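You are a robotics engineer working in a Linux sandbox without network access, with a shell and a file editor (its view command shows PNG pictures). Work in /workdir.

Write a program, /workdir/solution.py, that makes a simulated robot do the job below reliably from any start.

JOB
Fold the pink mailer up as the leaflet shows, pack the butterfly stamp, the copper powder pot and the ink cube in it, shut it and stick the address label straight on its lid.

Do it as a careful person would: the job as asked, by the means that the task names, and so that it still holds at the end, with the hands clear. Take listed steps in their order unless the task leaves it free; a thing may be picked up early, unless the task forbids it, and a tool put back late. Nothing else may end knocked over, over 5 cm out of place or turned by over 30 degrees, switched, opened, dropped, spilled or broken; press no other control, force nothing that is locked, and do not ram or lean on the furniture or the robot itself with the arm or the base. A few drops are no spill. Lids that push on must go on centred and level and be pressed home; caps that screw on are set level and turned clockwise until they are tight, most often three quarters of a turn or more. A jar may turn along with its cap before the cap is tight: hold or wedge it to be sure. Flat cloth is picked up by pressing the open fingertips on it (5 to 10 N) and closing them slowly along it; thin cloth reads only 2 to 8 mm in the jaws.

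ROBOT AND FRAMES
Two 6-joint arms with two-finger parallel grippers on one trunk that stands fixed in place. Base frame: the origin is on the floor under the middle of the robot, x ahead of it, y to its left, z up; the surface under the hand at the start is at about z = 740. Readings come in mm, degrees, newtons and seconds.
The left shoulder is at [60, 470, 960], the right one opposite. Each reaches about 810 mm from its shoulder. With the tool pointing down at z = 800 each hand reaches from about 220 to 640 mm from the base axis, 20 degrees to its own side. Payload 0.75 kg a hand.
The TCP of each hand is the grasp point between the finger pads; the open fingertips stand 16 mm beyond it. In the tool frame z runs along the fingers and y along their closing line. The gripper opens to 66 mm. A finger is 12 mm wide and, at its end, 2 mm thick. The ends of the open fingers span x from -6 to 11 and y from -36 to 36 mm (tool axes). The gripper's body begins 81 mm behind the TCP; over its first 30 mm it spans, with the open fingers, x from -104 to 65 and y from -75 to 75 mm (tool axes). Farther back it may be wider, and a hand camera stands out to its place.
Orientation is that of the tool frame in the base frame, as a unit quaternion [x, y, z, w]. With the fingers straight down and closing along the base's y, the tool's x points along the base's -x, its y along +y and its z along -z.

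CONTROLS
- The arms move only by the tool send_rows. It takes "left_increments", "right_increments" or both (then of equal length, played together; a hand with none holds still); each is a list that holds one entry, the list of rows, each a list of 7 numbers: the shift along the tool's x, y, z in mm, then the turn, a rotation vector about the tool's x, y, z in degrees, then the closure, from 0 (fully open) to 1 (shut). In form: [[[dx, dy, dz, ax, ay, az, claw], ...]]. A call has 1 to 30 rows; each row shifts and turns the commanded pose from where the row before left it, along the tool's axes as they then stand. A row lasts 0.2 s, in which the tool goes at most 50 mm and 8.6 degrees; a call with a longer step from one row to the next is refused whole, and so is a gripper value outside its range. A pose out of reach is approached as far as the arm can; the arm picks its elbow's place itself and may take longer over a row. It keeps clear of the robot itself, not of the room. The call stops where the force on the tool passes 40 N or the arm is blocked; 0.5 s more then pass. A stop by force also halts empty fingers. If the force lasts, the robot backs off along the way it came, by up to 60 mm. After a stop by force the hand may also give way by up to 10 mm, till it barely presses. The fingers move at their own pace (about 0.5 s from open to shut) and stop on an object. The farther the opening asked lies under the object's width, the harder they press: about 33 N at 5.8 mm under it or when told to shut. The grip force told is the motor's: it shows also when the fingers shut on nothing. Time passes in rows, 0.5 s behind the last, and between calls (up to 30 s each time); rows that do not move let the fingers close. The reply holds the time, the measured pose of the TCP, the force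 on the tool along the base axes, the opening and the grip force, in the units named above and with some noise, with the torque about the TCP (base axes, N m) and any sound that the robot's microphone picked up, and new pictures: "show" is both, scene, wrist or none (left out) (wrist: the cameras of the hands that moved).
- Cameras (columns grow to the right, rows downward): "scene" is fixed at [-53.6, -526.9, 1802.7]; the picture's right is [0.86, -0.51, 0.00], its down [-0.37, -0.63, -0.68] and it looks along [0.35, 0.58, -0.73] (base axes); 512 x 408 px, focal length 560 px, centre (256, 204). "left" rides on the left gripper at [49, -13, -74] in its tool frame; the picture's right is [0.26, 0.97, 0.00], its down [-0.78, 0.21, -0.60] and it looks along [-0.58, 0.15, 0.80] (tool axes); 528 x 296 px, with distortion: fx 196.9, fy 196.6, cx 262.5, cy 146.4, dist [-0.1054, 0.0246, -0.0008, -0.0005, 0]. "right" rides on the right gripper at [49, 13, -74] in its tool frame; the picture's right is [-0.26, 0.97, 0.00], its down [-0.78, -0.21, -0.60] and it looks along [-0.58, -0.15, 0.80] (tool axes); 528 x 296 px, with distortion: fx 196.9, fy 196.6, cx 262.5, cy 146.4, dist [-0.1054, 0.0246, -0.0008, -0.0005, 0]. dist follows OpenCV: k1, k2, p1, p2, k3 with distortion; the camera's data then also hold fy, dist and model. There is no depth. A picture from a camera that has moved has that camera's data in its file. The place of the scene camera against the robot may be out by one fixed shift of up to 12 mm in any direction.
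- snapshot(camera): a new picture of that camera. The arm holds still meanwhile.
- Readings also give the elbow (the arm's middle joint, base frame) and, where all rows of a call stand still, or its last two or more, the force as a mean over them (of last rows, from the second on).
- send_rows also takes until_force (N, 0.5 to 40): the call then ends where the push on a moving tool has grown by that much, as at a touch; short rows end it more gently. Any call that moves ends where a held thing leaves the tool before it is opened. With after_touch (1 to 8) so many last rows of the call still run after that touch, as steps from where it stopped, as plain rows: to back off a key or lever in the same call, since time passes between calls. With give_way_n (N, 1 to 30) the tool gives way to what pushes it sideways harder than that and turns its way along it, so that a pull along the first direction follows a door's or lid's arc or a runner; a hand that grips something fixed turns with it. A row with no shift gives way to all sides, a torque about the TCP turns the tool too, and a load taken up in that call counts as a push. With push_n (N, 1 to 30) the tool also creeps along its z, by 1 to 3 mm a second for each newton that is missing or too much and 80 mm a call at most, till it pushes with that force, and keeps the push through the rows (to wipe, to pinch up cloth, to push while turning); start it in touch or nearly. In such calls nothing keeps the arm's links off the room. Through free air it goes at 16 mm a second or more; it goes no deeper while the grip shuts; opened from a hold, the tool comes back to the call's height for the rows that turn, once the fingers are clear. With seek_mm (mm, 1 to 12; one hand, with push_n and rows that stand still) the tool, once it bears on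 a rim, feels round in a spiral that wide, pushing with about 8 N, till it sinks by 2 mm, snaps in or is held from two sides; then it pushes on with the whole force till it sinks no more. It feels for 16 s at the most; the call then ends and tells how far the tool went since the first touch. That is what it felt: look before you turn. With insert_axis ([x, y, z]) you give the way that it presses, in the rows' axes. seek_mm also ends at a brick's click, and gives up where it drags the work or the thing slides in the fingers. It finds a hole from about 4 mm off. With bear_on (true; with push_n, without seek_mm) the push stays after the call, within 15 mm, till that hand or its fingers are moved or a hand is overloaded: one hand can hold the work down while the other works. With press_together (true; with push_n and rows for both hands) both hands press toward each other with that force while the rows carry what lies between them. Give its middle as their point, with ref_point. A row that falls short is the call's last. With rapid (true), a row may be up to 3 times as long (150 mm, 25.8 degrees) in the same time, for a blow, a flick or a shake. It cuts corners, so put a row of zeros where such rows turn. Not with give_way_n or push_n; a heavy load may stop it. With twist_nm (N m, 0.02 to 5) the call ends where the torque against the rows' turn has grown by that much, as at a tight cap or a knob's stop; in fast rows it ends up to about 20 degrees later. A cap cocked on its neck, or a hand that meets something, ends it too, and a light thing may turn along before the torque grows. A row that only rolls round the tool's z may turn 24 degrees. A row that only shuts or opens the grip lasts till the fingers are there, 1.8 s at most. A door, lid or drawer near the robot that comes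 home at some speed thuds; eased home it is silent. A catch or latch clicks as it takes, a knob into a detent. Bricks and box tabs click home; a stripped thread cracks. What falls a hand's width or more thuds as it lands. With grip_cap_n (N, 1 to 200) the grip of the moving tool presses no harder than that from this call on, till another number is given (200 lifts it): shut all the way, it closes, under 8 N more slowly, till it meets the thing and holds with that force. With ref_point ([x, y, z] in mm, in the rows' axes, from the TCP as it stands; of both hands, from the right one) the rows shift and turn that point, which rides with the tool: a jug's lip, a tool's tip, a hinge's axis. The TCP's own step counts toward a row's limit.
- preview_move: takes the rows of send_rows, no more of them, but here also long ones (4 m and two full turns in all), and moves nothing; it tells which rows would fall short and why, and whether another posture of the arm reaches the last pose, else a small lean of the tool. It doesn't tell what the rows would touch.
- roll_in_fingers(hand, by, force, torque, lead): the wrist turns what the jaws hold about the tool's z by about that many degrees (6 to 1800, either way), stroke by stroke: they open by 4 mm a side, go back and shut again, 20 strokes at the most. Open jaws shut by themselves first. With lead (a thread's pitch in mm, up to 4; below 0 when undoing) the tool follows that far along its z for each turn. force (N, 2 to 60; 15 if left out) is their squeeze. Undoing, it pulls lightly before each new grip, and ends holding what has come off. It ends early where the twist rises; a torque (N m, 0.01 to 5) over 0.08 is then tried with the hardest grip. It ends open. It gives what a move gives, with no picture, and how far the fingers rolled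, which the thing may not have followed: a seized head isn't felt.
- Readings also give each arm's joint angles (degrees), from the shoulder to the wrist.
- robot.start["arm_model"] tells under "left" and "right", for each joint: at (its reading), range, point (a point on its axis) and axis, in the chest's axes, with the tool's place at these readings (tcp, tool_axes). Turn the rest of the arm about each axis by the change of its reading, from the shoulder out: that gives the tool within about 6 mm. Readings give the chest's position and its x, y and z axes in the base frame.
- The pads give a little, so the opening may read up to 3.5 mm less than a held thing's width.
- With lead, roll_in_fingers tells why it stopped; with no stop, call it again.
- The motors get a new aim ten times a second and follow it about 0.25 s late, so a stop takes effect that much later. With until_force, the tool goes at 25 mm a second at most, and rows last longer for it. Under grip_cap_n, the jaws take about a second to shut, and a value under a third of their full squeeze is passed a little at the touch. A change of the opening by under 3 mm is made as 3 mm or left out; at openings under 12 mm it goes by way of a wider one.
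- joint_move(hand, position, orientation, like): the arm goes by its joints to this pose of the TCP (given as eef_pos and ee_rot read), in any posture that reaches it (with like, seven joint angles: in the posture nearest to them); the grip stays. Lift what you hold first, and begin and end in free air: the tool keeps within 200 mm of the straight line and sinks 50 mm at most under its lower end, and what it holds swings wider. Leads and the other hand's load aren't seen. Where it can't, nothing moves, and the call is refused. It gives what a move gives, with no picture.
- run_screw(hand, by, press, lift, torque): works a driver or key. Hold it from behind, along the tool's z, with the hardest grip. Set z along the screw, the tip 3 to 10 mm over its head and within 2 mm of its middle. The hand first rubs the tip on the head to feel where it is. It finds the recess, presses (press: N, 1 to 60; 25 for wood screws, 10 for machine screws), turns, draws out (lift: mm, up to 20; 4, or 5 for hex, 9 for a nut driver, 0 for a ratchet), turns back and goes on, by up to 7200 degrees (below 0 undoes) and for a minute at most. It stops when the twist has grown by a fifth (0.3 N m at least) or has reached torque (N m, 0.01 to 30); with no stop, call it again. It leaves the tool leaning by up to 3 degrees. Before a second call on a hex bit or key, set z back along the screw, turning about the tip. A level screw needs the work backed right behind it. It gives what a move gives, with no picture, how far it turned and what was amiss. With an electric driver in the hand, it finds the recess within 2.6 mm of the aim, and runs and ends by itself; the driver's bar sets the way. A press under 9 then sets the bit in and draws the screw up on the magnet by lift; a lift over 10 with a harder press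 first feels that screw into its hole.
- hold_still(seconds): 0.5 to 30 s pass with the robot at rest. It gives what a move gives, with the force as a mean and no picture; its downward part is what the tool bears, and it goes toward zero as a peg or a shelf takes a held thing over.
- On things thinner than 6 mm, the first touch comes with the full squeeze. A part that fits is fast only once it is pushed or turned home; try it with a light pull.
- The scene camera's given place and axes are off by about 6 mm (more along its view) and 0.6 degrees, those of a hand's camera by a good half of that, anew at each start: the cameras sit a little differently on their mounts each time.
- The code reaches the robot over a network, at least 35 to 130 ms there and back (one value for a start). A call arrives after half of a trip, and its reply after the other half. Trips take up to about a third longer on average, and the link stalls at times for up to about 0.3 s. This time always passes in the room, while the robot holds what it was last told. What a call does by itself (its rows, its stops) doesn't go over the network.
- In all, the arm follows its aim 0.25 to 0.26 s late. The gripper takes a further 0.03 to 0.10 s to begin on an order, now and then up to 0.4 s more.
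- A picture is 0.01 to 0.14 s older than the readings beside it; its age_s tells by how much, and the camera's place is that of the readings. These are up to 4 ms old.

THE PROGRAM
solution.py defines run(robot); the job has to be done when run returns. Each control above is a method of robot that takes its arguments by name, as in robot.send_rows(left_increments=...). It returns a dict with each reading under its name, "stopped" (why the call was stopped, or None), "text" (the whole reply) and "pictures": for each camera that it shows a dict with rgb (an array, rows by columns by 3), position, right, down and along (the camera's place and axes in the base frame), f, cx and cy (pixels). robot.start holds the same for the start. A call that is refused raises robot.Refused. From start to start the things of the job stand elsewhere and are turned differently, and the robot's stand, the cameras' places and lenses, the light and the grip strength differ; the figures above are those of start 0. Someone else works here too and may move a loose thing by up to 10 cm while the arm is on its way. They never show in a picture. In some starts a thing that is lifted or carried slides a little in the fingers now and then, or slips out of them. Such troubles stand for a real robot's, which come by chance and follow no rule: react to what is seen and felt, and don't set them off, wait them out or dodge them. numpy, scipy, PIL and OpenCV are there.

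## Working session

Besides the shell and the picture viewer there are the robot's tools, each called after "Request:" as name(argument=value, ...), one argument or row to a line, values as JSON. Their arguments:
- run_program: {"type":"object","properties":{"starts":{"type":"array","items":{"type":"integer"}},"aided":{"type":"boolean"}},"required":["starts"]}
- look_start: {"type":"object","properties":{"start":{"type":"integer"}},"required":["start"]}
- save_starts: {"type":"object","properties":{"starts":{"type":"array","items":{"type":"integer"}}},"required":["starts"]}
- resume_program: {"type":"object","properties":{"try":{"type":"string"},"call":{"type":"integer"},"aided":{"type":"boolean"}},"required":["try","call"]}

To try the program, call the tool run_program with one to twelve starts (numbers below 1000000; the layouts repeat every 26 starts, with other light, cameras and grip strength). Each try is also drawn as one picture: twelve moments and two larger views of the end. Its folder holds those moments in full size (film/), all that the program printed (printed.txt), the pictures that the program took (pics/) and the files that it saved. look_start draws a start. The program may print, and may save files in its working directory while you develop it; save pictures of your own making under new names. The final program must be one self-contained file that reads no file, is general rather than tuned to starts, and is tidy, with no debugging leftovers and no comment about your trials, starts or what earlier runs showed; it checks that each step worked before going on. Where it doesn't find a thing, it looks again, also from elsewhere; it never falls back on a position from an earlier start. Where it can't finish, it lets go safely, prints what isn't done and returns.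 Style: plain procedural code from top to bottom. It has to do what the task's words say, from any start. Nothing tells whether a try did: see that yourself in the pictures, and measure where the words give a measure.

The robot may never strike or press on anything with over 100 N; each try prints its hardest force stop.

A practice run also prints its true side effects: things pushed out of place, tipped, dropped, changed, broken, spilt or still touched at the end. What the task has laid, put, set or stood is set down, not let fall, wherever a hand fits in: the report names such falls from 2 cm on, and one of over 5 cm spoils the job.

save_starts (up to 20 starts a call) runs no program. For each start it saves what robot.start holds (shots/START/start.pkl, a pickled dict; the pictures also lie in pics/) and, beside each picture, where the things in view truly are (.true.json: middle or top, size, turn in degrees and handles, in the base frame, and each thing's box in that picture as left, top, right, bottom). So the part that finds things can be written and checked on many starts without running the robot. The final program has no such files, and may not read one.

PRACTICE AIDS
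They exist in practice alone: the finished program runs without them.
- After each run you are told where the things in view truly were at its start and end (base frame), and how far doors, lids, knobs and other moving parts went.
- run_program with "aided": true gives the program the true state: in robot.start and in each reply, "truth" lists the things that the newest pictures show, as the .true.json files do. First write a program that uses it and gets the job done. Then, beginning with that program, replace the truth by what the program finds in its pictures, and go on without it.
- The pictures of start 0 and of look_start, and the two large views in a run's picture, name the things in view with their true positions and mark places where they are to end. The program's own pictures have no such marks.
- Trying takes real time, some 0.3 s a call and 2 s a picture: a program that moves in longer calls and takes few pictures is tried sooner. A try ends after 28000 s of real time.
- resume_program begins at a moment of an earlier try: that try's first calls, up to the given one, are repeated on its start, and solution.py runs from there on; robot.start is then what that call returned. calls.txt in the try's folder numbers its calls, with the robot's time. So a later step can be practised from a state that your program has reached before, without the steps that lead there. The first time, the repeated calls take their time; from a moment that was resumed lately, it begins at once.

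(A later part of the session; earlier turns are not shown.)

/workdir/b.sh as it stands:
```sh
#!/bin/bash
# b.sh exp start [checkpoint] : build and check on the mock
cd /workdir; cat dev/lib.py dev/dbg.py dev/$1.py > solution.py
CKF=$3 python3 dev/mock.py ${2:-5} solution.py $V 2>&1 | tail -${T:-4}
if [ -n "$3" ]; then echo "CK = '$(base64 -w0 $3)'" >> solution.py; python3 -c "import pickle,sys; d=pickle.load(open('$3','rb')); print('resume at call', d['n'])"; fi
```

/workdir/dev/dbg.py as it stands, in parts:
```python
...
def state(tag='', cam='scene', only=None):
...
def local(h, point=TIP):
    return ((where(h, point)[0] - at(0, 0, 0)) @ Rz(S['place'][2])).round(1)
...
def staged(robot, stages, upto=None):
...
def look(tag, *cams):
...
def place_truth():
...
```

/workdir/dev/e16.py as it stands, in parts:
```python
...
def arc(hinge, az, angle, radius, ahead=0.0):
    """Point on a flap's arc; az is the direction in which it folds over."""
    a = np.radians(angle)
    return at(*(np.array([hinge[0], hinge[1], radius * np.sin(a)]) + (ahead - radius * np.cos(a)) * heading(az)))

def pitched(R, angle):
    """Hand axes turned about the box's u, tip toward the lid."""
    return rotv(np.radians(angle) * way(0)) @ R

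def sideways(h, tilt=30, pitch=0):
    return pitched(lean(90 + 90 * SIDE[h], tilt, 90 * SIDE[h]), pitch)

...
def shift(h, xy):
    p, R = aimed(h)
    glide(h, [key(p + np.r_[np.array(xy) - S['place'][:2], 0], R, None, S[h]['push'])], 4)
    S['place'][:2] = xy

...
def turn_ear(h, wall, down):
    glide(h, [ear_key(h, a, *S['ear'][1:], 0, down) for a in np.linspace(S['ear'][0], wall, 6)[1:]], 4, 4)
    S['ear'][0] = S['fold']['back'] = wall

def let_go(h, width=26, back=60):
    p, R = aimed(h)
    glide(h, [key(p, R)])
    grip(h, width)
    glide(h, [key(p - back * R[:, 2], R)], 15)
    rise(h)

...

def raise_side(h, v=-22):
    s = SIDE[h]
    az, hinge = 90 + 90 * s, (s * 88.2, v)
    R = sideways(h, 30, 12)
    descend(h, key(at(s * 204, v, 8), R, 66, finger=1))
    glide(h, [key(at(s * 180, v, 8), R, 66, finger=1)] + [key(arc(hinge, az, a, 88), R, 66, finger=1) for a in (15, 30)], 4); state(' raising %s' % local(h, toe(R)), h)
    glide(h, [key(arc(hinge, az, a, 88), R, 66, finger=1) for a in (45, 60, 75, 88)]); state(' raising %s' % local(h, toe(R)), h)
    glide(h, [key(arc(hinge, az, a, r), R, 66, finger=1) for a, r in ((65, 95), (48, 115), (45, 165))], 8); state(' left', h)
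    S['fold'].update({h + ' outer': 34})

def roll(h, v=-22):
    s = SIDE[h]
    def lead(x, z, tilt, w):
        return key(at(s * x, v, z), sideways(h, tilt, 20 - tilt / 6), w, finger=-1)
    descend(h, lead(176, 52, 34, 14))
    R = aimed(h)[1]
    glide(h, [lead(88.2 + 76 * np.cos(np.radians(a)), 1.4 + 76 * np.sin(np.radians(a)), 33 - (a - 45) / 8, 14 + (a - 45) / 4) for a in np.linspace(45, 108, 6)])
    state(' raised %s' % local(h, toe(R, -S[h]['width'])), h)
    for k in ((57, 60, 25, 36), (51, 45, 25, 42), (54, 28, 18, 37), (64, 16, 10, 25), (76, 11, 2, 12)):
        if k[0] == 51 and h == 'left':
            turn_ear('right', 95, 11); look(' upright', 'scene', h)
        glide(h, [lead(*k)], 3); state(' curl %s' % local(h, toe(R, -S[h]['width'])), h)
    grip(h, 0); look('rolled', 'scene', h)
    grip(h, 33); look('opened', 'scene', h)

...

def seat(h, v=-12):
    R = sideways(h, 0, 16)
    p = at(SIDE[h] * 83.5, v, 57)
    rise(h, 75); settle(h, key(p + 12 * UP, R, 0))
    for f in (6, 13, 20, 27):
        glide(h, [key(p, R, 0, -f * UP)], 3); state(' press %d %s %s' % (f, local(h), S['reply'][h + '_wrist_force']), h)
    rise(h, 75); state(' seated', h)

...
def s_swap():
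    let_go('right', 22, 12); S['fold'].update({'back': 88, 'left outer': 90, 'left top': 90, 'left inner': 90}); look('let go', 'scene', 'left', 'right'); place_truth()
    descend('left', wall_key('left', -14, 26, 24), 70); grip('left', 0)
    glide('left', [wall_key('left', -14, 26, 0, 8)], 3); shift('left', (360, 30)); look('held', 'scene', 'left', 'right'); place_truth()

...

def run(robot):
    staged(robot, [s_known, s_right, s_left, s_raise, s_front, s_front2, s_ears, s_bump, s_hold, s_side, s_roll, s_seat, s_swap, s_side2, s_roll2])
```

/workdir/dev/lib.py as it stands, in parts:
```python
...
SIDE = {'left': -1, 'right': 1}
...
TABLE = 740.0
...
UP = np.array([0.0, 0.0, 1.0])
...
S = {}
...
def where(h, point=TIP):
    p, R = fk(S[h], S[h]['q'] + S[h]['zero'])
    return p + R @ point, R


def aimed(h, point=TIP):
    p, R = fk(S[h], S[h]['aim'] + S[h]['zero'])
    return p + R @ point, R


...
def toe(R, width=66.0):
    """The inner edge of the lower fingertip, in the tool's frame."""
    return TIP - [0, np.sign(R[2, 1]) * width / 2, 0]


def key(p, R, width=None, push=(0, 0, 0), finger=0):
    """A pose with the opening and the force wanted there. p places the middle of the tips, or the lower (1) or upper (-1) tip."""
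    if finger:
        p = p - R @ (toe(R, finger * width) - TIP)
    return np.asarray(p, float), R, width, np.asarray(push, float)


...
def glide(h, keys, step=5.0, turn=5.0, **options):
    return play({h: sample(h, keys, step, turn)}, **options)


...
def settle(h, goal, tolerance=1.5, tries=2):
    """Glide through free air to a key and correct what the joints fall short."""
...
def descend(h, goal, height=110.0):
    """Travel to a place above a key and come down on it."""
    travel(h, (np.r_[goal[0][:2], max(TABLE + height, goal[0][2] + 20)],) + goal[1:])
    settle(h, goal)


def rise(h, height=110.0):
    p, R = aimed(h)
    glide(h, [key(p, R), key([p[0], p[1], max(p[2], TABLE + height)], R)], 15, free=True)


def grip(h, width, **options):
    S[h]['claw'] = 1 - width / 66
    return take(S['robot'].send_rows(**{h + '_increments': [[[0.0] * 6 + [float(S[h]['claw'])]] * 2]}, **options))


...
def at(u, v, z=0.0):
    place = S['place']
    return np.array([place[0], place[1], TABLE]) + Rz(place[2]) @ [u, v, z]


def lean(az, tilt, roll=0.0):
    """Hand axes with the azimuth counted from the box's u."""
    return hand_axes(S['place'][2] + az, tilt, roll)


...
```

View /workdir/tmp/m.png

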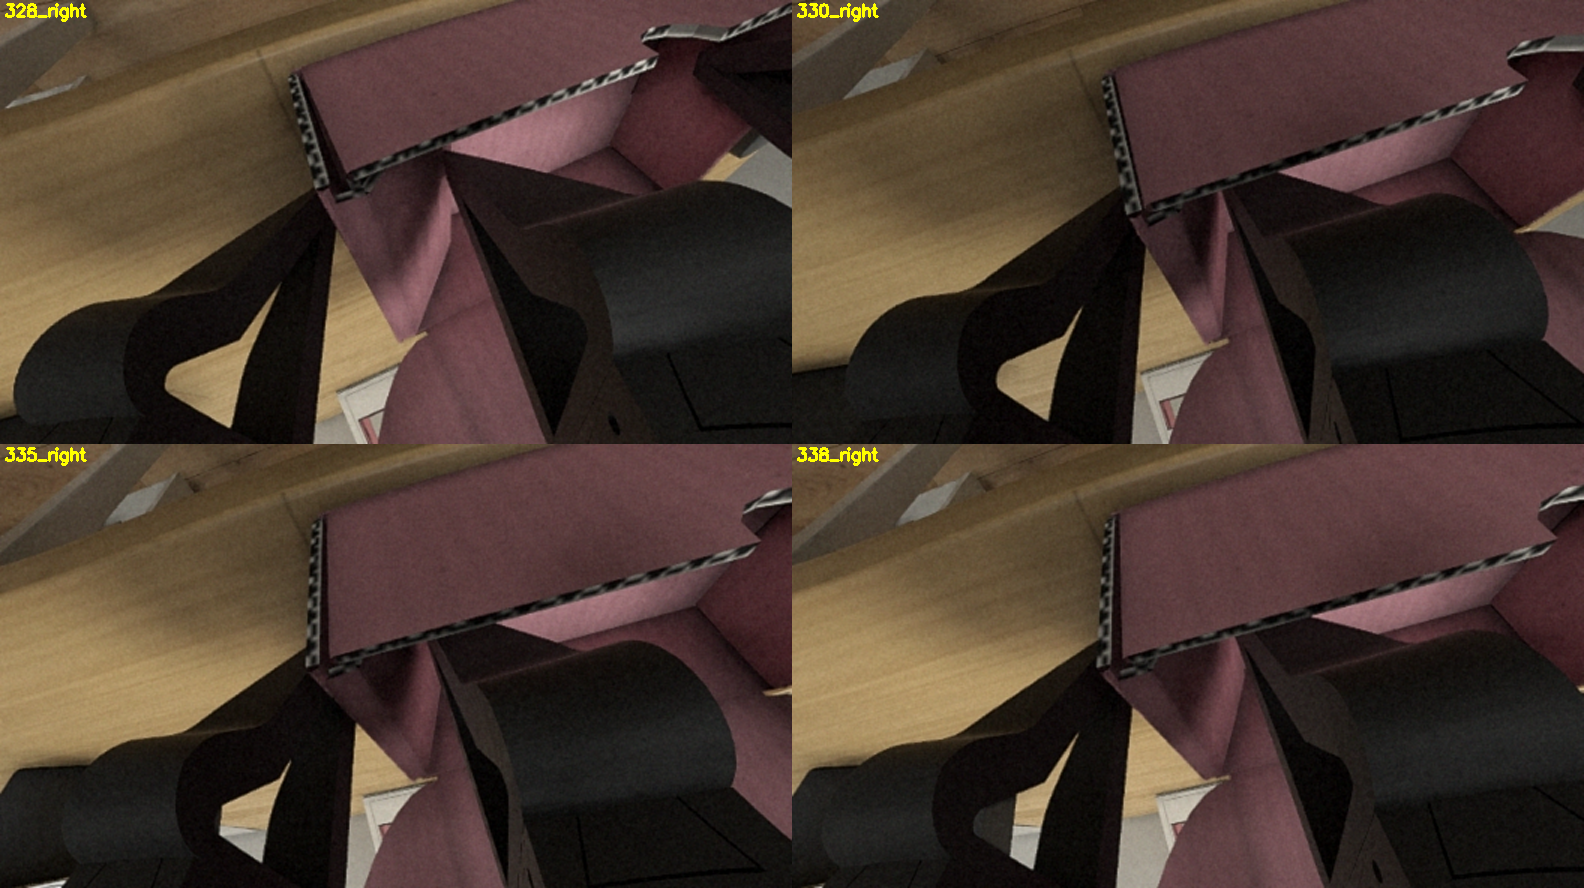

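```bash
cd /workdir && python3 - <<'E'
s=open('dev/e16.py').read()
s=s.replace("(64, 16, 10, 25), (76, 11, 2, 12)):","(61, 19, 9, 28), (76, 26, -3, 12)):")
s=s.replace("""    grip(h, 0); look('rolled', 'scene', h)
""","""    grip(h, 0, grip_cap_n=9); state(' pinched %s %s' % (local(h), S[h]['width']), h)
    p, R = lead(81, 20, -3, 8)[:2]
    for f in (8, 16, 22):
        glide(h, [key(p, R, 0, -f * UP)], 3); state(' slid %s %s' % (local(h), S['reply'][h + '_wrist_force']), h)
    glide(h, [key(where(h)[0], R, 0)], 3)
""")
s=s.replace("    grip(h, 33); look('opened', 'scene', h)","    grip(h, 33, grip_cap_n=200); look('opened', 'scene', h)")
s=s.replace("for f in (6, 13, 20, 27):","for f in (13, 22):").replace("R = sideways(h, 0, 16)\n    p = at(SIDE[h] * 83.5, v, 57)","R = sideways(h, 0, 20)\n    p = at(SIDE[h] * 83.5, v, 57)").replace("def seat(h, v=-12)","def seat(h, v=-16)")
open('dev/e16.py','w').write(s)
E
T=12 ./b.sh e16 5 runs/048_start5/ck_s_side2.pkl
```

```text
CLOSE 4 right {'right inner': 2} ['roll', 's_roll2']
CLOSE 8 right {'front': 1} ['roll', 's_roll2']
CLOSE 9 right {'other': -3, 'front': 0, 'right front ear': -1} ['roll', 's_roll2']
CLOSE 10 right {'other': -3, 'front': 3} ['grip', 'roll', 's_roll2']
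CLOSE 11 right {'other': -12, 'right front ear': 2} ['roll', 's_roll2']
CLOSE 12 right {'other': -6} ['roll', 's_roll2']
CLOSE 13 right {'other': -6} ['roll', 's_roll2']
CLOSE 14 right {'other': 1, 'front': -8, 'right front ear': -10} ['roll', 's_roll2']
CLOSE 15 right {'other': 1} ['grip', 'roll', 's_roll2']
CLOSE 16 right {'other': 2} ['rise', 'seat', 's_roll2']
calls 24 pics 18 t 509
resume at call 274
```

Request:
resume_program(
  try="048_start5",
  call=274,
  aided=true,
)

```text
start 5: the program ran to its end; ended at 517 s after 43 calls; force stops 0; side effects: none; picture: runs/049_start5/film.png
truly, at the start (base frame, mm): pink mailer middle [389.0, 17.0, 741.0], turned -90.0 degrees; butterfly stamp middle [602.0, 315.0, 752.0], turned -46.0 degrees; pink mailer inside top [393.0, 17.0, 743.0], turned -90.0 degrees; copper powder pot middle [434.0, 269.0, 758.0], turned 44.0 degrees; ink cube middle [339.0, 267.0, 750.0], turned 86.0 degrees; address label middle [443.0, -284.0, 815.0], turned -119.0 degrees; pink mailer left inner wall middle [388.0, 190.0, 741.0], turned to 0.0 degrees (shut 90.0, open 0.0); pink mailer left wall top middle [388.0, 161.0, 741.0], turned to -0.0 degrees (shut 90.0, open 0.0); pink mailer left outer wall middle [388.0, 132.0, 741.0], turned to -0.0 degrees (shut 90.0, open 0.0); pink mailer left back ear middle [465.0, 124.0, 741.0], turned to 0.0 degrees (shut 90.0, open 0.0); pink mailer left front ear middle [312.0, 123.0, 741.0], turned to -0.0 degrees (shut 90.0, open 0.0); pink mailer front wall middle [311.0, 16.0, 741.0], turned to 0.0 degrees (shut 90.0, open 0.0); pink mailer right front ear middle [313.0, -91.0, 741.0], turned to -0.0 degrees (shut 90.0, open 0.0); pink mailer left lid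 wing middle [543.0, 114.0, 741.0], turned to 0.0 degrees (shut 90.0, open 0.0); pink mailer right outer wall middle [390.0, -98.0, 741.0], turned to -0.0 degrees (shut 90.0, open 0.0); pink mailer right wall top middle [390.0, -128.0, 741.0], turned to -0.0 degrees (shut 90.0, open 0.0)
truly, at the end (base frame, mm): pink mailer middle [364.0, 29.0, 741.0], turned -88.0 degrees; butterfly stamp middle [602.0, 315.0, 752.0], turned -46.0 degrees; pink mailer inside top [368.0, 29.0, 743.0], turned -88.0 degrees; copper powder pot middle [434.0, 269.0, 758.0], turned 44.0 degrees; ink cube middle [339.0, 267.0, 750.0], turned 86.0 degrees; address label middle [443.0, -284.0, 815.0], turned -119.0 degrees; pink mailer right inner wall middle [367.0, -68.0, 797.0], turned to 61.3 degrees (shut 90.0, open 0.0); pink mailer right front ear middle [337.0, -58.0, 767.0], turned to 87.1 degrees (shut 90.0, open 0.0); pink mailer right wall top middle [368.0, -93.0, 785.0], turned to 51.1 degrees (shut 90.0, open 0.0); pink mailer right outer wall middle [368.0, -77.0, 762.0], turned to 49.7 degrees (shut 90.0, open 0.0); pink mailer right lid wing middle [421.0, -65.0, 845.0], turned to 0.0 degrees (shut 90.0, open 0.0); pink mailer left wall top middle [361.0, 114.0, 795.0], turned to 83.0 degrees (shut 90.0, open 0.0); pink mailer right back ear middle [397.0, -56.0, 767.0], turned to 88.2 degrees (shut 90.0, open 0.0); pink mailer left lid wing middle [414.0, 127.0, 845.0], turned to 0.0 degrees (shut 90.0, open 0.0); pink mailer left front ear middle [331.0, 113.0, 767.0], turned to 89.4 degrees (shut 90.0, open 0.0); pink mailer left inner wall middle [361.0, 110.0, 770.0], turned to 96.1 degrees (shut 90.0, open 0.0)
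truly, parts that move: pink mailer left inner wall turns from 90 (shut) to 0 (open) degrees: 0 at the start, 0 to 102.4 on the way, 96.1 at the end; pink mailer left wall top turns from 90 (shut) to 0 (open) degrees: -0 at the start, -0 to 84.2 on the way, 83 at the end; pink mailer left outer wall turns from 90 (shut) to 0 (open) degrees: -0 at the start, -0 to 90.5 on the way, 89.5 at the end; pink mailer left back ear turns from 90 (shut) to 0 (open) degrees: 0 at the start, 0 to 90 on the way, 89.4 at the end; pink mailer left front ear turns from 90 (shut) to 0 (open) degrees: -0 at the start, -0 to 90.9 on the way, 89.4 at the end; pink mailer front wall turns from 90 (shut) to 0 (open) degrees: 0 at the start, 0 to 88.7 on the way, 88.7 at the end; pink mailer right front ear turns from 90 (shut) to 0 (open) degrees: -0 at the start, -0 to 90.1 on the way, 87.1 at the end; pink mailer left lid wing turns from 90 (shut) to 0 (open) degrees: 0 at the start, 0 to 0 on the way, 0 at the end
[479s]  raised [ 66.2 -18.5  74.7] [358.0, 32.0, 741.0] y-89.0 t0 Lfe=90 Lin=97 Lout=90 Ltop=84 Rtop=15 Rin=47 Lbe=90 Rfe=90 Rout=90 Rbe=90
[481s]  curl [ 56.3 -18.7  64.6] [358.0, 32.0, 741.0] y-89.0 t0 Lfe=90 Lin=97 Lout=90 Ltop=84 Rtop=36 Rin=52 Rfe=90 Rout=90 Lbe=90 Rbe=90
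[484s]  curl [ 50.  -17.1  49.3] [359.0, 34.0, 741.0] y-89.0 t0 Lfe=90 Rtop=59 Lin=97 Lout=90 Ltop=84 Rin=53 Rfe=90 Rout=90 Lbe=90 Rbe=90
[486s]  curl [ 52.1 -19.6  30.4] [359.0, 34.0, 741.0] y-89.0 t0 Rfe=89 Lfe=90 Lin=97 Lout=90 Ltop=84 Rin=55 Rout=88 Rtop=83 Lbe=90 Rbe=90
[488s]  curl [ 60.2 -18.   21.1] [359.0, 34.0, 741.0] y-89.0 t0 Rfe=90 Lfe=90 Lin=97 Lout=90 Ltop=84 Rin=56 Rout=90 Rtop=99 Lbe=90 Rbe=90
[490s]  curl [ 68.7 -15.3  22.2] [361.0, 36.0, 742.0] y-88.0 t1 Rfe=90 Lfe=90 Lin=96 Lout=90 Ltop=84 Rin=95 Rout=90 Rtop=74 Lbe=90 Rbe=90
[491s]  pinched [ 77.2 -15.2  22.5] 15.2 [361.0, 36.0, 742.0] y-88.0 t1 Rfe=90 Lfe=90 Lin=96 Lout=90 Ltop=84 Rin=98 Rout=90 Rtop=73 Lbe=90 Rbe=90
[492s]  slid [ 76.9 -15.6  16.7] [6.0, 9.3, 11.5] [361.0, 36.0, 741.0] y-88.0 t0 Rfe=90 Lfe=90 Lin=97 Lout=90 Ltop=84 Rin=99 Rout=90 Rtop=72 Lbe=90 Rbe=90
[494s]  slid [ 78.8 -16.3  14.8] [7.0, 7.6, 14.7] [361.0, 36.0, 741.0] y-88.0 t0 Rfe=89 Lfe=90 Lin=97 Lout=90 Ltop=84 Rin=102 Rout=89 Rtop=72 Lbe=90 Rbe=89
[496s]  slid [ 79.  -17.   13.4] [6.8, 8.2, 19.1] [361.0, 36.0, 741.0] y-88.0 t0 Rfe=89 Lfe=90 Lin=97 Lout=90 Ltop=84 Rin=103 Rout=89 Rtop=72 Lbe=90 Rbe=89
[499s] opened [362.0, 36.0, 741.0] y-87.0 t0 Rfe=89 Lfe=90 Lin=97 Lout=90 Ltop=84 Rin=91 Rout=88 Rtop=69 Lbe=90 Rbe=89
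[505s]  press 13 [ 86.  -17.1  56.7] [-2.5, -1.3, 19.9] [361.0, 35.0, 742.0] y-88.0 t0 Lfe=90 Lin=97 Lout=90 Ltop=84 Rin=66 Rfe=88 Lbe=90 Rtop=56 Rout=50 Rbe=89
[507s]  press 22 [ 86.1 -17.   56.7] [-2.1, 0.2, 28.5] [361.0, 35.0, 741.0] y-88.0 t0 Lfe=90 Lin=97 Lout=90 Ltop=84 Rin=66 Rfe=88 Lbe=90 Rtop=56 Rout=50 Rbe=88
[510s]  seated [361.0, 35.0, 741.0] y-88.0 t0 Lfe=90 Lin=97 Lout=90 Ltop=84 Rin=61 Lbe=90 Rtop=51 Rfe=87 Rout=50
[516s] tray [364.0, 29.0, 741.0] y-88.0 t0 Rin=61 Rfe=87 Rtop=51 Rout=50 Ltop=83 Rbe=88 Lfe=89 Lin=96
== s_roll2 done, call 317
```

```bash
cd /workdir && python3 - <<'E'
s=open('dev/e16.py').read()
s=s.replace("""    grip(h, 0, grip_cap_n=9); state(' pinched %s %s' % (local(h), S[h]['width']), h)
    p, R = lead(81, 20, -3, 8)[:2]
    for f in (8, 16, 22):""","""    glide(h, [lead(79, 28, -1, 0)], 3); grip(h, 0); state(' pinched %s %s' % (local(h), S[h]['width']), h)
    grip(h, 0, grip_cap_n=10); state(' eased %s %s' % (local(h), S[h]['width']), h)
    p, R = where(h)
    for f in (10, 18, 25):""").replace("(76, 26, -3, 12)","(74, 25, 0, 14)")
s=s.replace("state(' slid %s %s' % (local(h), S['reply'][h + '_wrist_force']), h)","state(' slid %s %s %s' % (local(h), S[h]['width'], S['reply'][h + '_wrist_force']), h)")
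open('dev/e16.py','w').write(s)
E
T=12 ./b.sh e16 5 runs/048_start5/ck_s_side2.pkl
```

```text
CLOSE 8 right {'front': 1} ['roll', 's_roll2']
CLOSE 9 right {'other': -1, 'front': 0, 'right front ear': -2} ['roll', 's_roll2']
CLOSE 10 right {'other': 0} ['roll', 's_roll2']
CLOSE 11 right {'other': 11} ['grip', 'roll', 's_roll2']
CLOSE 12 right {'other': 11} ['grip', 'roll', 's_roll2']
CLOSE 13 right {'other': 1} ['roll', 's_roll2']
CLOSE 14 right {'other': -1} ['roll', 's_roll2']
CLOSE 15 right {'other': -2} ['roll', 's_roll2']
CLOSE 16 right {'other': 8, 'front': -9, 'right front ear': -9} ['roll', 's_roll2']
CLOSE 17 right {'other': 8} ['grip', 'roll', 's_roll2']
CLOSE 18 right {'other': 9} ['rise', 'seat', 's_roll2']
calls 26 pics 19 t 512
resume at call 274
```

Request:
resume_program(
  try="048_start5",
  call=274,
  aided=true,
)

```text
start 5: the program crashed; ended at 500 s after 26 calls; force stops 1, the hardest at 42 N; side effects: kit box right side is still touched; kit box right inner is still touched; kit box left side is still touched; kit box left inner is still touched; kit box front is still touched; picture: runs/050_start5/film.png
truly, at the start (base frame, mm): pink mailer middle [389.0, 17.0, 741.0], turned -90.0 degrees; butterfly stamp middle [602.0, 315.0, 752.0], turned -46.0 degrees; pink mailer inside top [393.0, 17.0, 743.0], turned -90.0 degrees; copper powder pot middle [434.0, 269.0, 758.0], turned 44.0 degrees; ink cube middle [339.0, 267.0, 750.0], turned 86.0 degrees; address label middle [443.0, -284.0, 815.0], turned -119.0 degrees; pink mailer left inner wall middle [388.0, 190.0, 741.0], turned to 0.0 degrees (shut 90.0, open 0.0); pink mailer left wall top middle [388.0, 161.0, 741.0], turned to -0.0 degrees (shut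 90.0, open 0.0); pink mailer left outer wall middle [388.0, 132.0, 741.0], turned to -0.0 degrees (shut 90.0, open 0.0); pink mailer left back ear middle [465.0, 124.0, 741.0], turned to 0.0 degrees (shut 90.0, open 0.0); pink mailer left front ear middle [312.0, 123.0, 741.0], turned to -0.0 degrees (shut 90.0, open 0.0); pink mailer front wall middle [311.0, 16.0, 741.0], turned to 0.0 degrees (shut 90.0, open 0.0); pink mailer right front ear middle [313.0, -91.0, 741.0], turned to -0.0 degrees (shut 90.0, open 0.0); pink mailer left lid wing middle [543.0, 114.0, 741.0], turned to 0.0 degrees (shut 90.0, open 0.0); pink mailer right outer wall middle [390.0, -98.0, 741.0], turned to -0.0 degrees (shut 90.0, open 0.0); pink mailer right wall top middle [390.0, -128.0, 741.0], turned to -0.0 degrees (shut 90.0, open 0.0)
truly, at the end (base frame, mm): pink mailer middle [355.0, 31.0, 741.0], turned -90.0 degrees; butterfly stamp middle [602.0, 315.0, 752.0], turned -46.0 degrees; pink mailer inside top [359.0, 31.0, 743.0], turned -90.0 degrees; copper powder pot middle [434.0, 269.0, 758.0], turned 44.0 degrees; ink cube middle [339.0, 267.0, 750.0], turned 86.0 degrees; address label middle [443.0, -284.0, 815.0], turned -119.0 degrees; pink mailer right front ear middle [324.0, -54.0, 769.0], turned to 89.8 degrees (shut 90.0, open 0.0); pink mailer left front ear middle [323.0, 116.0, 769.0], turned to 89.5 degrees (shut 90.0, open 0.0); pink mailer left inner wall middle [355.0, 113.0, 770.0], turned to 97.0 degrees (shut 90.0, open 0.0); pink mailer left outer wall middle [355.0, 120.0, 768.0], turned to 89.8 degrees (shut 90.0, open 0.0); pink mailer left wall top middle [355.0, 116.0, 795.0], turned to 83.5 degrees (shut 90.0, open 0.0); pink mailer right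 outer wall middle [356.0, -57.0, 768.0], turned to 90.4 degrees (shut 90.0, open 0.0); pink mailer right inner wall middle [356.0, -50.0, 770.0], turned to 102.5 degrees (shut 90.0, open 0.0); pink mailer right wall top middle [356.0, -53.0, 795.0], turned to 77.8 degrees (shut 90.0, open 0.0); pink mailer left back ear middle [384.0, 117.0, 767.0], turned to 89.5 degrees (shut 90.0, open 0.0); pink mailer right back ear middle [385.0, -53.0, 767.0], turned to 89.8 degrees (shut 90.0, open 0.0)
truly, parts that move: pink mailer left inner wall turns from 90 (shut) to 0 (open) degrees: 0 at the start, 0 to 97.2 on the way, 97 at the end; pink mailer left wall top turns from 90 (shut) to 0 (open) degrees: -0 at the start, -0 to 83.9 on the way, 83.5 at the end; pink mailer left outer wall turns from 90 (shut) to 0 (open) degrees: -0 at the start, -0 to 90.4 on the way, 89.8 at the end; pink mailer left back ear turns from 90 (shut) to 0 (open) degrees: 0 at the start, 0 to 89.8 on the way, 89.5 at the end; pink mailer left front ear turns from 90 (shut) to 0 (open) degrees: -0 at the start, -0 to 89.8 on the way, 89.5 at the end; pink mailer front wall turns from 90 (shut) to 0 (open) degrees: 0 at the start, 0 to 88.7 on the way, 88.7 at the end; pink mailer right front ear turns from 90 (shut) to 0 (open) degrees: -0 at the start, -0 to 90.6 on the way, 89.8 at the end; pink mailer left lid wing turns from 90 (shut) to 0 (open) degrees: 0 at the start, 0 to 0 on the way, 0 at the end
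s now the measured one
[488s]  curl [ 56.8 -24.9  16. ] [359.0, 34.0, 742.0] y-89.0 t0 Rfe=89 Lfe=90 Lin=97 Lout=90 Ltop=83 Rout=89 Rin=56 Rtop=98 Lbe=90 Rbe=89
[489s]  curl [ 61.4 -24.3  11.9] [359.0, 34.0, 742.0] y-89.0 t0 Rfe=89 Lfe=90 Lin=97 Lout=90 Ltop=84 Rin=62 Rout=89 Rtop=98 Lbe=90 Rbe=89
STOP stopped in row 5 (right hand): the held thing left the tool; the commanded pose is now the measured one
[492s]  curl [ 72.8 -22.7  10.2] [359.0, 35.0, 742.0] y-89.0 t0 Rfe=90 Lfe=90 Lin=97 Lout=90 Ltop=83 Rin=106 Rout=90 Rtop=70 Lbe=90 Rbe=90
[495s]  pinched [ 84.5 -27.2  10.9] 8.6 [356.0, 31.0, 742.0] y-90.0 t0 Rfe=90 Lfe=90 Lin=97 Lout=90 Ltop=84 Rout=90 Rin=107 Rtop=73 Lbe=90 Rbe=90
[496s]  eased [ 84.6 -27.4  10.9] 8.6 [355.0, 31.0, 742.0] y-90.0 t0 Rfe=90 Lfe=90 Lin=97 Lout=90 Ltop=84 Rout=90 Rin=107 Rtop=73 Lbe=90 Rbe=90
[498s]  slid [ 84.5 -27.3  10.2] 8.6 [5.1, 3.1, 30.9] [355.0, 31.0, 741.0] y-90.0 t0 Rfe=90 Lfe=89 Lin=97 Lout=90 Ltop=84 Rout=90 Rin=104 Rtop=76 Lbe=90 Rbe=90
TEXT ['stops so far: 1, the hardest at 42 N']
STOP stopped in row 5 (right hand): the force on the tool passed its limit at 42 N (the readings are from after the stop); the commanded pose is now the measured one
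Traceback (most recent call last):
  File "solution.py", line 884, in run
    staged(robot, [s_known, s_right, s_left, s_raise, s_front, s_front2, s_ears, s_bump, s_hold, s_side, s_roll, s_seat, s_swap, s_side2, s_roll2])
    ~~~~~~^^^^^^^^^^^^^^^^^^^^^^^^^^^^^^^^^^^^^^^^^^^^^^^^^^^^^^^^^^^^^^^^^^^^^^^^^^^^^^^^^^^^^^^^^^^^^^^^^^^^^^^^^^^^^^^^^^^^^^^^^^^^^^^^^^^^^^^^^
  File "solution.py", line 628, in staged
    f()
    ~^^
  File "solution.py", line 880, in s_roll2
    roll('right')
    ~~~~^^^^^^^^^
  File "solution.py", line 847, in roll
    glide(h, [key(p, R, 0, -f * UP)], 3); state(' slid %s %s %s' % (local(h), S[h]['width'], S['reply'][h + '_wrist_force']), h)
    ~~~~~^^^^^^^^^^^^^^^^^^^^^^^^^^^^^^^
  File "solution.py", line 244, in glide
    return play({h: sample(h, keys, step, turn)}, **options)
  File "solution.py", line 231, in play
    raise Failed(reply['stopped'])
<run_path>.Failed: stopped in row 5 (right hand): the force on the tool passed its limit at 42 N (the readings are from after the stop); the commanded pose is now the measured one
```

```bash
cd /workdir
python3 - <<'E'
s=open('dev/e16.py').read()
a=s.index("def raise_side"); b=s.index("def run(robot)")
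s=s[:a]+'''def facing(h, tilt=0, pitch=6):
    """Like sideways, but with the camera toward the lid."""
    return pitched(lean(90 + 90 * SIDE[h], tilt, -90 * SIDE[h]), pitch)

def raise_side(h, v=-14):
    s = SIDE[h]
    az, hinge = 90 + 90 * s, (s * 88.2, v)
    R = facing(h, 30)
    descend(h, key(at(s * 204, v, 8), R, 66, finger=1))
    glide(h, [key(at(s * 180, v, 8), R, 66, finger=1)] + [key(arc(hinge, az, a, 88), R, 66, finger=1) for a in (15, 30)], 4)
    glide(h, [key(arc(hinge, az, a, 88), R, 66, finger=1) for a in (45, 60, 75, 88)]); state(' raising %s' % local(h, toe(R)), h)
    glide(h, [key(arc(hinge, az, a, r), R, 66, finger=1) for a, r in ((65, 95), (48, 115), (45, 165))], 8)
    S['fold'].update({h + ' outer': 34})

def roll(h, v=-10):
    s = SIDE[h]
    def lead(x, z, tilt, w):
        return key(at(s * x, v, z), facing(h, tilt), w, finger=-1)
    def show(tag):
        state(' %s %s %.1f %s' % (tag, local(h, toe(R, -S[h]['width'])), S[h]['width'], S['reply'][h + '_wrist_force']), h)
    descend(h, lead(176, 52, 34, 14))
    R = aimed(h)[1]
    glide(h, [lead(88.2 + 76 * np.cos(np.radians(a)), 1.4 + 76 * np.sin(np.radians(a)), 33 - (a - 45) / 8, 14 + (a - 45) / 4) for a in np.linspace(45, 108, 6)] + [lead(57, 60, 25, 36)])
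    if h == 'left':
        turn_ear('right', 95, 11)
    glide(h, [lead(*k) for k in ((51, 45, 25, 42), (53, 26, 18, 38), (60, 15, 9, 29))], 3); show('curled')
    z = where(h, toe(R, -S[h]['width']))[0][2] - TABLE + 4
    glide(h, [lead(61, z, 8, 28), lead(74, z + 2, 1, 14), lead(79, z + 2, 0, 0)], 3); grip(h, 0); show('pinched')
    grip(h, 0, grip_cap_n=10)
    p, R0 = where(h)
    for f in (10, 18):
        glide(h, [key(p, R0, 0, -f * UP)], 3); show('slid')
    glide(h, [key(where(h)[0], R0, 0)], 3)
    grip(h, 33, grip_cap_n=200); show('opened')
    S['fold'].update({h + ' outer': 90, h + ' top': 90, h + ' inner': 90})

def seat(h, v=-8):
    R = facing(h)
    p = at(SIDE[h] * 83.5, v, 57)
    rise(h, 75); settle(h, key(p + 12 * UP, R, 0))
    for f in (13, 22):
        glide(h, [key(p, R, 0, -f * UP)], 3); state(' press %d %s %s' % (f, local(h), S['reply'][h + '_wrist_force']), h)
    rise(h, 75)

def s_side():
    raise_side('left'); look(None, 'scene', 'left'); place_truth()

def s_roll():
    roll('left'); seat('left')

def wall_key(h, v, z=30, width=None, down=0):
    return key(at(SIDE[h] * 85, v, z), facing(h), width, -down * UP)

def s_swap():
    let_go('right', 22, 12); S['fold']['back'] = 89; look('let go', 'scene', 'left', 'right'); place_truth()
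    descend('left', wall_key('left', -10, 26, 24), 70); grip('left', 0)
    glide('left', [wall_key('left', -10, 26, 0, 8)], 3); shift('left', (360, 30)); look('held', 'scene', 'left', 'right'); place_truth()

def s_side2():
    raise_side('right'); look(None, 'scene', 'right'); place_truth()

def s_roll2():
    roll('right'); seat('right'); let_go('left'); look('tray', 'scene', 'left', 'right')

def run(robot):
    staged(robot, [s_known, s_right, s_left, s_raise, s_front, s_front2, s_ears, s_bump, s_hold, s_side, s_roll, s_swap, s_side2, s_roll2])
'''
open('dev/e16.py','w').write(s)
E
T=32 ./b.sh e16 5 runs/046_start5/ck_s_hold.pkl
```

```text
calls 0 pics 0 t 360
Traceback (most recent call last):
  File "/workdir/dev/mock.py", line 69, in <module>
    try: G['run'](rb)
         ~~~~~~~~^^^^
  File "solution.py", line 886, in run
    staged(robot, [s_known, s_right, s_left, s_raise, s_front, s_front2, s_ears, s_bump, s_hold, s_side, s_roll, s_swap, s_side2, s_roll2])
    ~~~~~~^^^^^^^^^^^^^^^^^^^^^^^^^^^^^^^^^^^^^^^^^^^^^^^^^^^^^^^^^^^^^^^^^^^^^^^^^^^^^^^^^^^^^^^^^^^^^^^^^^^^^^^^^^^^^^^^^^^^^^^^^^^^^^^^^
  File "solution.py", line 628, in staged
    f()
    ~^^
  File "solution.py", line 866, in s_side
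    raise_side('left'); look(None, 'scene', 'left'); place_truth()
    ~~~~~~~~~~^^^^^^^^
  File "solution.py", line 829, in raise_side
    descend(h, key(at(s * 204, v, 8), R, 66, finger=1))
    ~~~~~~~^^^^^^^^^^^^^^^^^^^^^^^^^^^^^^^^^^^^^^^^^^^^
  File "solution.py", line 296, in descend
    travel(h, (np.r_[goal[0][:2], max(TABLE + height, goal[0][2] + 20)],) + goal[1:])
    ~~~~~~^^^^^^^^^^^^^^^^^^^^^^^^^^^^^^^^^^^^^^^^^^^^^^^^^^^^^^^^^^^^^^^^^^^^^^^^^^^
  File "solution.py", line 269, in travel
    q0, q1, p0 = arm['aim'] + arm['zero'], posture(h, p, R), aimed(h)[0]
                                           ~~~~~~~^^^^^^^^^
  File "solution.py", line 261, in posture
    raise Failed('the %s hand cannot reach %s %s' % (h, np.round(p), np.degrees(q)))
sol.Failed: the left hand cannot reach [341. 151. 850.] [  39.8   10.9  123.1   42.4   27.7 -174.9]
resume at call 194
```

```bash
cd /workdir; python3 - <<'E'
s=open('dev/e16.py').read()
a=s.index("def facing"); b=s.index("def raise_side")
s=s[:a]+'''def facing(h, tilt=0):
    return sideways(h, tilt, 19 - tilt / 6)

'''+s[b:]
s=s.replace("def raise_side(h, v=-14)","def raise_side(h, v=-20)").replace("def roll(h, v=-10)","def roll(h, v=-14)").replace("def seat(h, v=-8)","def seat(h, v=-16)").replace("'left', -10, 26","'left', -14, 26")
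open('dev/e16.py','w').write(s)
E
T=32 ./b.sh e16 5 runs/046_start5/ck_s_hold.pkl
```

```text
CLOSE 8 left {'left inner': -1} ['roll', 's_roll']
CLOSE 9 right {'right front ear': 2} ['turn_ear', 'roll', 's_roll']
CLOSE 10 left {'lid': -11, 'tuck': -7, 'left front ear': 3, 'left wing': -13} ['roll', 's_roll']
CLOSE 11 left {'lid': -10, 'tuck': -11, 'left front ear': -3, 'left wing': -9} ['roll', 's_roll']
CLOSE 12 left {'lid': -8, 'tuck': -10, 'left front ear': -3, 'left wing': -3} ['grip', 'roll', 's_roll']
CLOSE 13 left {'lid': -8, 'tuck': -10, 'left front ear': -3, 'left wing': -3} ['grip', 'roll', 's_roll']
CLOSE 14 left {'other': 12, 'lid': -10, 'tuck': -18, 'left wing': -3} ['roll', 's_roll']
CLOSE 15 left {'lid': -6, 'tuck': -19, 'left wing': 3} ['roll', 's_roll']
CLOSE 16 left {'front': 0, 'lid': -7, 'tuck': -11, 'left front ear': -7, 'left wing': -5} ['roll', 's_roll']
CLOSE 17 left {'lid': 1, 'tuck': -11} ['grip', 'roll', 's_roll']
CLOSE 18 left {'lid': 1, 'tuck': -11} ['rise', 'seat', 's_roll']
CLOSE 19 left {'tuck': -3} ['settle', 'seat', 's_roll']
CLOSE 20 left {'tuck': -13} ['seat', 's_roll']
CLOSE 21 left {'tuck': -17} ['seat', 's_roll']
CLOSE 22 left {'tuck': -7} ['rise', 'seat', 's_roll']
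CLOSE 23 right {'front': 2, 'right front ear': -4} ['let_go', 's_swap']
CLOSE 29 left {'left front ear': 1, 'left outer': -1, 'left top': -3, 'left inner': -3} ['grip', 's_swap']
CLOSE 30 left {'tuck': 1} ['s_swap']
CLOSE 40 right {'right inner': 3} ['roll', 's_roll2']
CLOSE 41 right {'lid': 1, 'right wing': -4} ['roll', 's_roll2']
CLOSE 42 right {'other': 10, 'lid': 2, 'tuck': 2, 'right front ear': -3, 'right wing': 2} ['roll', 's_roll2']
CLOSE 43 right {'other': 10, 'right front ear': -3} ['grip', 'roll', 's_roll2']
CLOSE 44 right {'other': 10, 'right front ear': -3} ['grip', 'roll', 's_roll2']
CLOSE 45 right {'other': 1, 'lid': 0, 'tuck': -3} ['roll', 's_roll2']
CLOSE 46 right {'other': 0, 'lid': 1, 'tuck': -5} ['roll', 's_roll2']
CLOSE 47 right {'other': 7, 'front': 0, 'right front ear': -6} ['roll', 's_roll2']
CLOSE 48 right {'other': 7} ['grip', 'roll', 's_roll2']
CLOSE 49 right {'other': 7} ['rise', 'seat', 's_roll2']
CLOSE 51 right {'tuck': 2} ['seat', 's_roll2']
CLOSE 52 right {'tuck': -1} ['seat', 's_roll2']
calls 57 pics 29 t 489
resume at call 194
```

Request:
resume_program(
  try="046_start5",
  call=194,
  aided=true,
)

```text
start 5: the program ran to its end; ended at 511 s after 96 calls; force stops 0; side effects: none; picture: runs/051_start5/film.png
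truly, at the start (base frame, mm): pink mailer middle [389.0, 17.0, 741.0], turned -90.0 degrees; butterfly stamp middle [602.0, 315.0, 752.0], turned -46.0 degrees; pink mailer inside top [393.0, 17.0, 743.0], turned -90.0 degrees; copper powder pot middle [434.0, 269.0, 758.0], turned 44.0 degrees; ink cube middle [339.0, 267.0, 750.0], turned 86.0 degrees; address label middle [443.0, -284.0, 815.0], turned -119.0 degrees; pink mailer left inner wall middle [388.0, 190.0, 741.0], turned to 0.0 degrees (shut 90.0, open 0.0); pink mailer left wall top middle [388.0, 161.0, 741.0], turned to -0.0 degrees (shut 90.0, open 0.0); pink mailer left outer wall middle [388.0, 132.0, 741.0], turned to -0.0 degrees (shut 90.0, open 0.0); pink mailer left back ear middle [465.0, 124.0, 741.0], turned to 0.0 degrees (shut 90.0, open 0.0); pink mailer left front ear middle [312.0, 123.0, 741.0], turned to -0.0 degrees (shut 90.0, open 0.0); pink mailer front wall middle [311.0, 16.0, 741.0], turned to 0.0 degrees (shut 90.0, open 0.0); pink mailer right front ear middle [313.0, -91.0, 741.0], turned to -0.0 degrees (shut 90.0, open 0.0); pink mailer left lid wing middle [543.0, 114.0, 741.0], turned to 0.0 degrees (shut 90.0, open 0.0); pink mailer right outer wall middle [390.0, -98.0, 741.0], turned to -0.0 degrees (shut 90.0, open 0.0); pink mailer right wall top middle [390.0, -128.0, 741.0], turned to -0.0 degrees (shut 90.0, open 0.0)
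truly, at the end (base frame, mm): pink mailer middle [364.0, 32.0, 741.0], turned -88.0 degrees; butterfly stamp middle [602.0, 315.0, 752.0], turned -46.0 degrees; pink mailer inside top [368.0, 32.0, 743.0], turned -88.0 degrees; copper powder pot middle [434.0, 269.0, 758.0], turned 44.0 degrees; ink cube middle [339.0, 267.0, 750.0], turned 86.0 degrees; address label middle [443.0, -284.0, 815.0], turned -119.0 degrees; pink mailer right wall top middle [368.0, -53.0, 794.0], turned to 94.4 degrees (shut 90.0, open 0.0); pink mailer right front ear middle [338.0, -54.0, 767.0], turned to 89.4 degrees (shut 90.0, open 0.0); pink mailer right inner wall middle [367.0, -49.0, 768.0], turned to 84.8 degrees (shut 90.0, open 0.0); pink mailer right outer wall middle [368.0, -56.0, 768.0], turned to 89.5 degrees (shut 90.0, open 0.0); pink mailer right lid wing middle [422.0, -62.0, 845.0], turned to 0.0 degrees (shut 90.0, open 0.0); pink mailer left wall top middle [361.0, 117.0, 794.0], turned to 91.0 degrees (shut 90.0, open 0.0); pink mailer left lid wing middle [414.0, 130.0, 845.0], turned to 0.0 degrees (shut 90.0, open 0.0); pink mailer left inner wall middle [361.0, 113.0, 769.0], turned to 88.3 degrees (shut 90.0, open 0.0); pink mailer left outer wall middle [360.0, 121.0, 768.0], turned to 89.5 degrees (shut 90.0, open 0.0); pink mailer front wall middle [312.0, 30.0, 768.0], turned to 89.1 degrees (shut 90.0, open 0.0)
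truly, parts that move: pink mailer left inner wall turns from 90 (shut) to 0 (open) degrees: 0 at the start, 0 to 109.6 on the way, 88.3 at the end; pink mailer left wall top turns from 90 (shut) to 0 (open) degrees: -0 at the start, -0 to 94.1 on the way, 91 at the end; pink mailer left outer wall turns from 90 (shut) to 0 (open) degrees: -0 at the start, -0 to 91.5 on the way, 89.5 at the end; pink mailer left back ear turns from 90 (shut) to 0 (open) degrees: 0 at the start, 0 to 95.5 on the way, 89.4 at the end; pink mailer left front ear turns from 90 (shut) to 0 (open) degrees: -0 at the start, -0 to 107 on the way, 89.4 at the end; pink mailer front wall turns from 90 (shut) to 0 (open) degrees: 0 at the start, 0 to 92.7 on the way, 89.1 at the end; pink mailer right front ear turns from 90 (shut) to 0 (open) degrees: -0 at the start, -0 to 90.1 on the way, 89.4 at the end; pink mailer left lid wing turns from 90 (shut) to 0 (open) degrees: 0 at the start, 0 to 0 on the way, 0 at the end
02s]  slid [-79.1 -11.6  15. ] 10.5 [3.3, -3.5, 9.3] [357.0, -24.0, 743.0] y-90.0 t1 Rbe=88 Lout=90 Lin=109 Lfe=90 Ltop=72 Lbe=90 Rout=1 Rfe=87 Rtop=1
[404s]  slid [-79.6 -12.2  12. ] 10.9 [5.4, -6.8, 13.4] [357.0, -24.0, 742.0] y-90.0 t0 Rbe=88 Lout=90 Lin=108 Lfe=90 Ltop=72 Lbe=90 Rout=1 Rfe=87 Rtop=1
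[408s]  opened [-69.5 -10.   13.2] 33.5 [4.1, -1.2, -0.6] [357.0, -24.0, 743.0] y-90.0 t1 Rbe=88 Lout=90 Lin=103 Lfe=89 Ltop=76 Lbe=90 Rout=1 Rfe=87 Rtop=1
TEXT ['heard: click']
[414s]  press 13 [-84.4 -18.3  58.6] [-0.2, -0.6, 21.4] [357.0, -24.0, 741.0] y-90.0 t0 Rbe=88 Ltop=90 Rout=1 Lfe=90 Lin=89 Rfe=87 Lout=90 Lbe=90 Rtop=1
[416s]  press 22 [-84.3 -18.2  58.4] [2.0, -3.5, 31.4] [357.0, -24.0, 741.0] y-90.0 t0 Rbe=88 Ltop=94 Rout=1 Lfe=90 Rfe=87 Lin=85 Lout=90 Lbe=90 Rtop=1
== s_roll done, call 229
[426s] let go [354.0, -21.0, 741.0] y-87.0 t0 Ltop=94 Lin=85 Lout=90 Lfe=89 Lbe=89 Rbe=90 Rfe=87
[439s] held [358.0, 34.0, 741.0] y-88.0 t0 Lfe=90 Lin=87 Lout=90 Ltop=93 Lbe=90 F=89 B=89 Rbe=90 Rfe=87
== s_swap done, call 246
[461s]  raising [ 93.  -20.2  86. ] [359.0, 37.0, 742.0] y-88.0 t1 Lfe=90 Lin=88 Lout=90 Ltop=93 Rin=35 Rtop=8 Rfe=88 F=89 Rout=73
== s_side2 done, call 257
[482s]  curled [ 59.1 -10.6  18.3] 30.0 [-4.3, -12.0, 7.4] [361.0, 39.0, 743.0] y-87.0 t1 Lfe=90 Rin=55 Rout=90 Rfe=90 Lin=88 Lout=90 Rtop=99 Ltop=93 Rbe=90 Lbe=90
[485s]  pinched [ 78.9 -12.8  20.3] 8.6 [-3.1, -13.5, 2.1] [360.0, 38.0, 745.0] y-88.0 t0 Lfe=90 Rfe=90 Rin=107 Rout=90 Lin=88 Lout=90 Rtop=73 Ltop=93 Rbe=90 Lbe=90 F=89
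[488s]  slid [ 79.3 -13.3  17.5] 8.6 [0.8, 2.7, 18.0] [359.0, 38.0, 743.0] y-88.0 t1 Lfe=89 Rfe=90 Rin=106 Rout=90 Lin=88 Lout=90 Rtop=74 Ltop=93 Rbe=90 Lbe=89
[490s]  slid [ 79.5 -13.3  17. ] 8.6 [6.5, 9.1, 23.8] [359.0, 38.0, 743.0] y-88.0 t1 Lfe=89 Rfe=90 Rin=102 Rout=90 Lin=88 Lout=90 Rtop=79 Ltop=93 Rbe=90 Lbe=89 F=89
[493s]  opened [ 64.3 -11.8  18.2] 33.5 [-0.4, 0.2, -3.6] [360.0, 38.0, 744.0] y-88.0 t1 Lfe=89 Rin=100 Rfe=89 Rout=90 Lin=88 Lout=90 Rtop=79 Ltop=93 Rbe=89 Lbe=89
TEXT ['heard: click']
[500s]  press 13 [ 84.3 -17.7  57.8] [1.9, 4.0, 20.2] [360.0, 37.0, 744.0] y-88.0 t1 Lfe=89 Lin=88 Lout=90 Rtop=94 Ltop=92 Rfe=90 Lbe=89 Rin=85 Rout=90 Rbe=90
[501s]  press 22 [ 84.4 -17.6  57.7] [2.1, 3.8, 26.8] [360.0, 37.0, 744.0] y-88.0 t1 Lfe=89 Lin=88 Lout=90 Rtop=94 Ltop=92 Rfe=90 Lbe=89 Rin=85 Rout=90 Rbe=90
[511s] tray [364.0, 32.0, 741.0] y-88.0 t0 Rtop=94 Rfe=89 Rin=85 Rout=90 Ltop=91 Rbe=89 Lfe=89 Lin=88 Lout=90 F=89
== s_roll2 done, call 290
```

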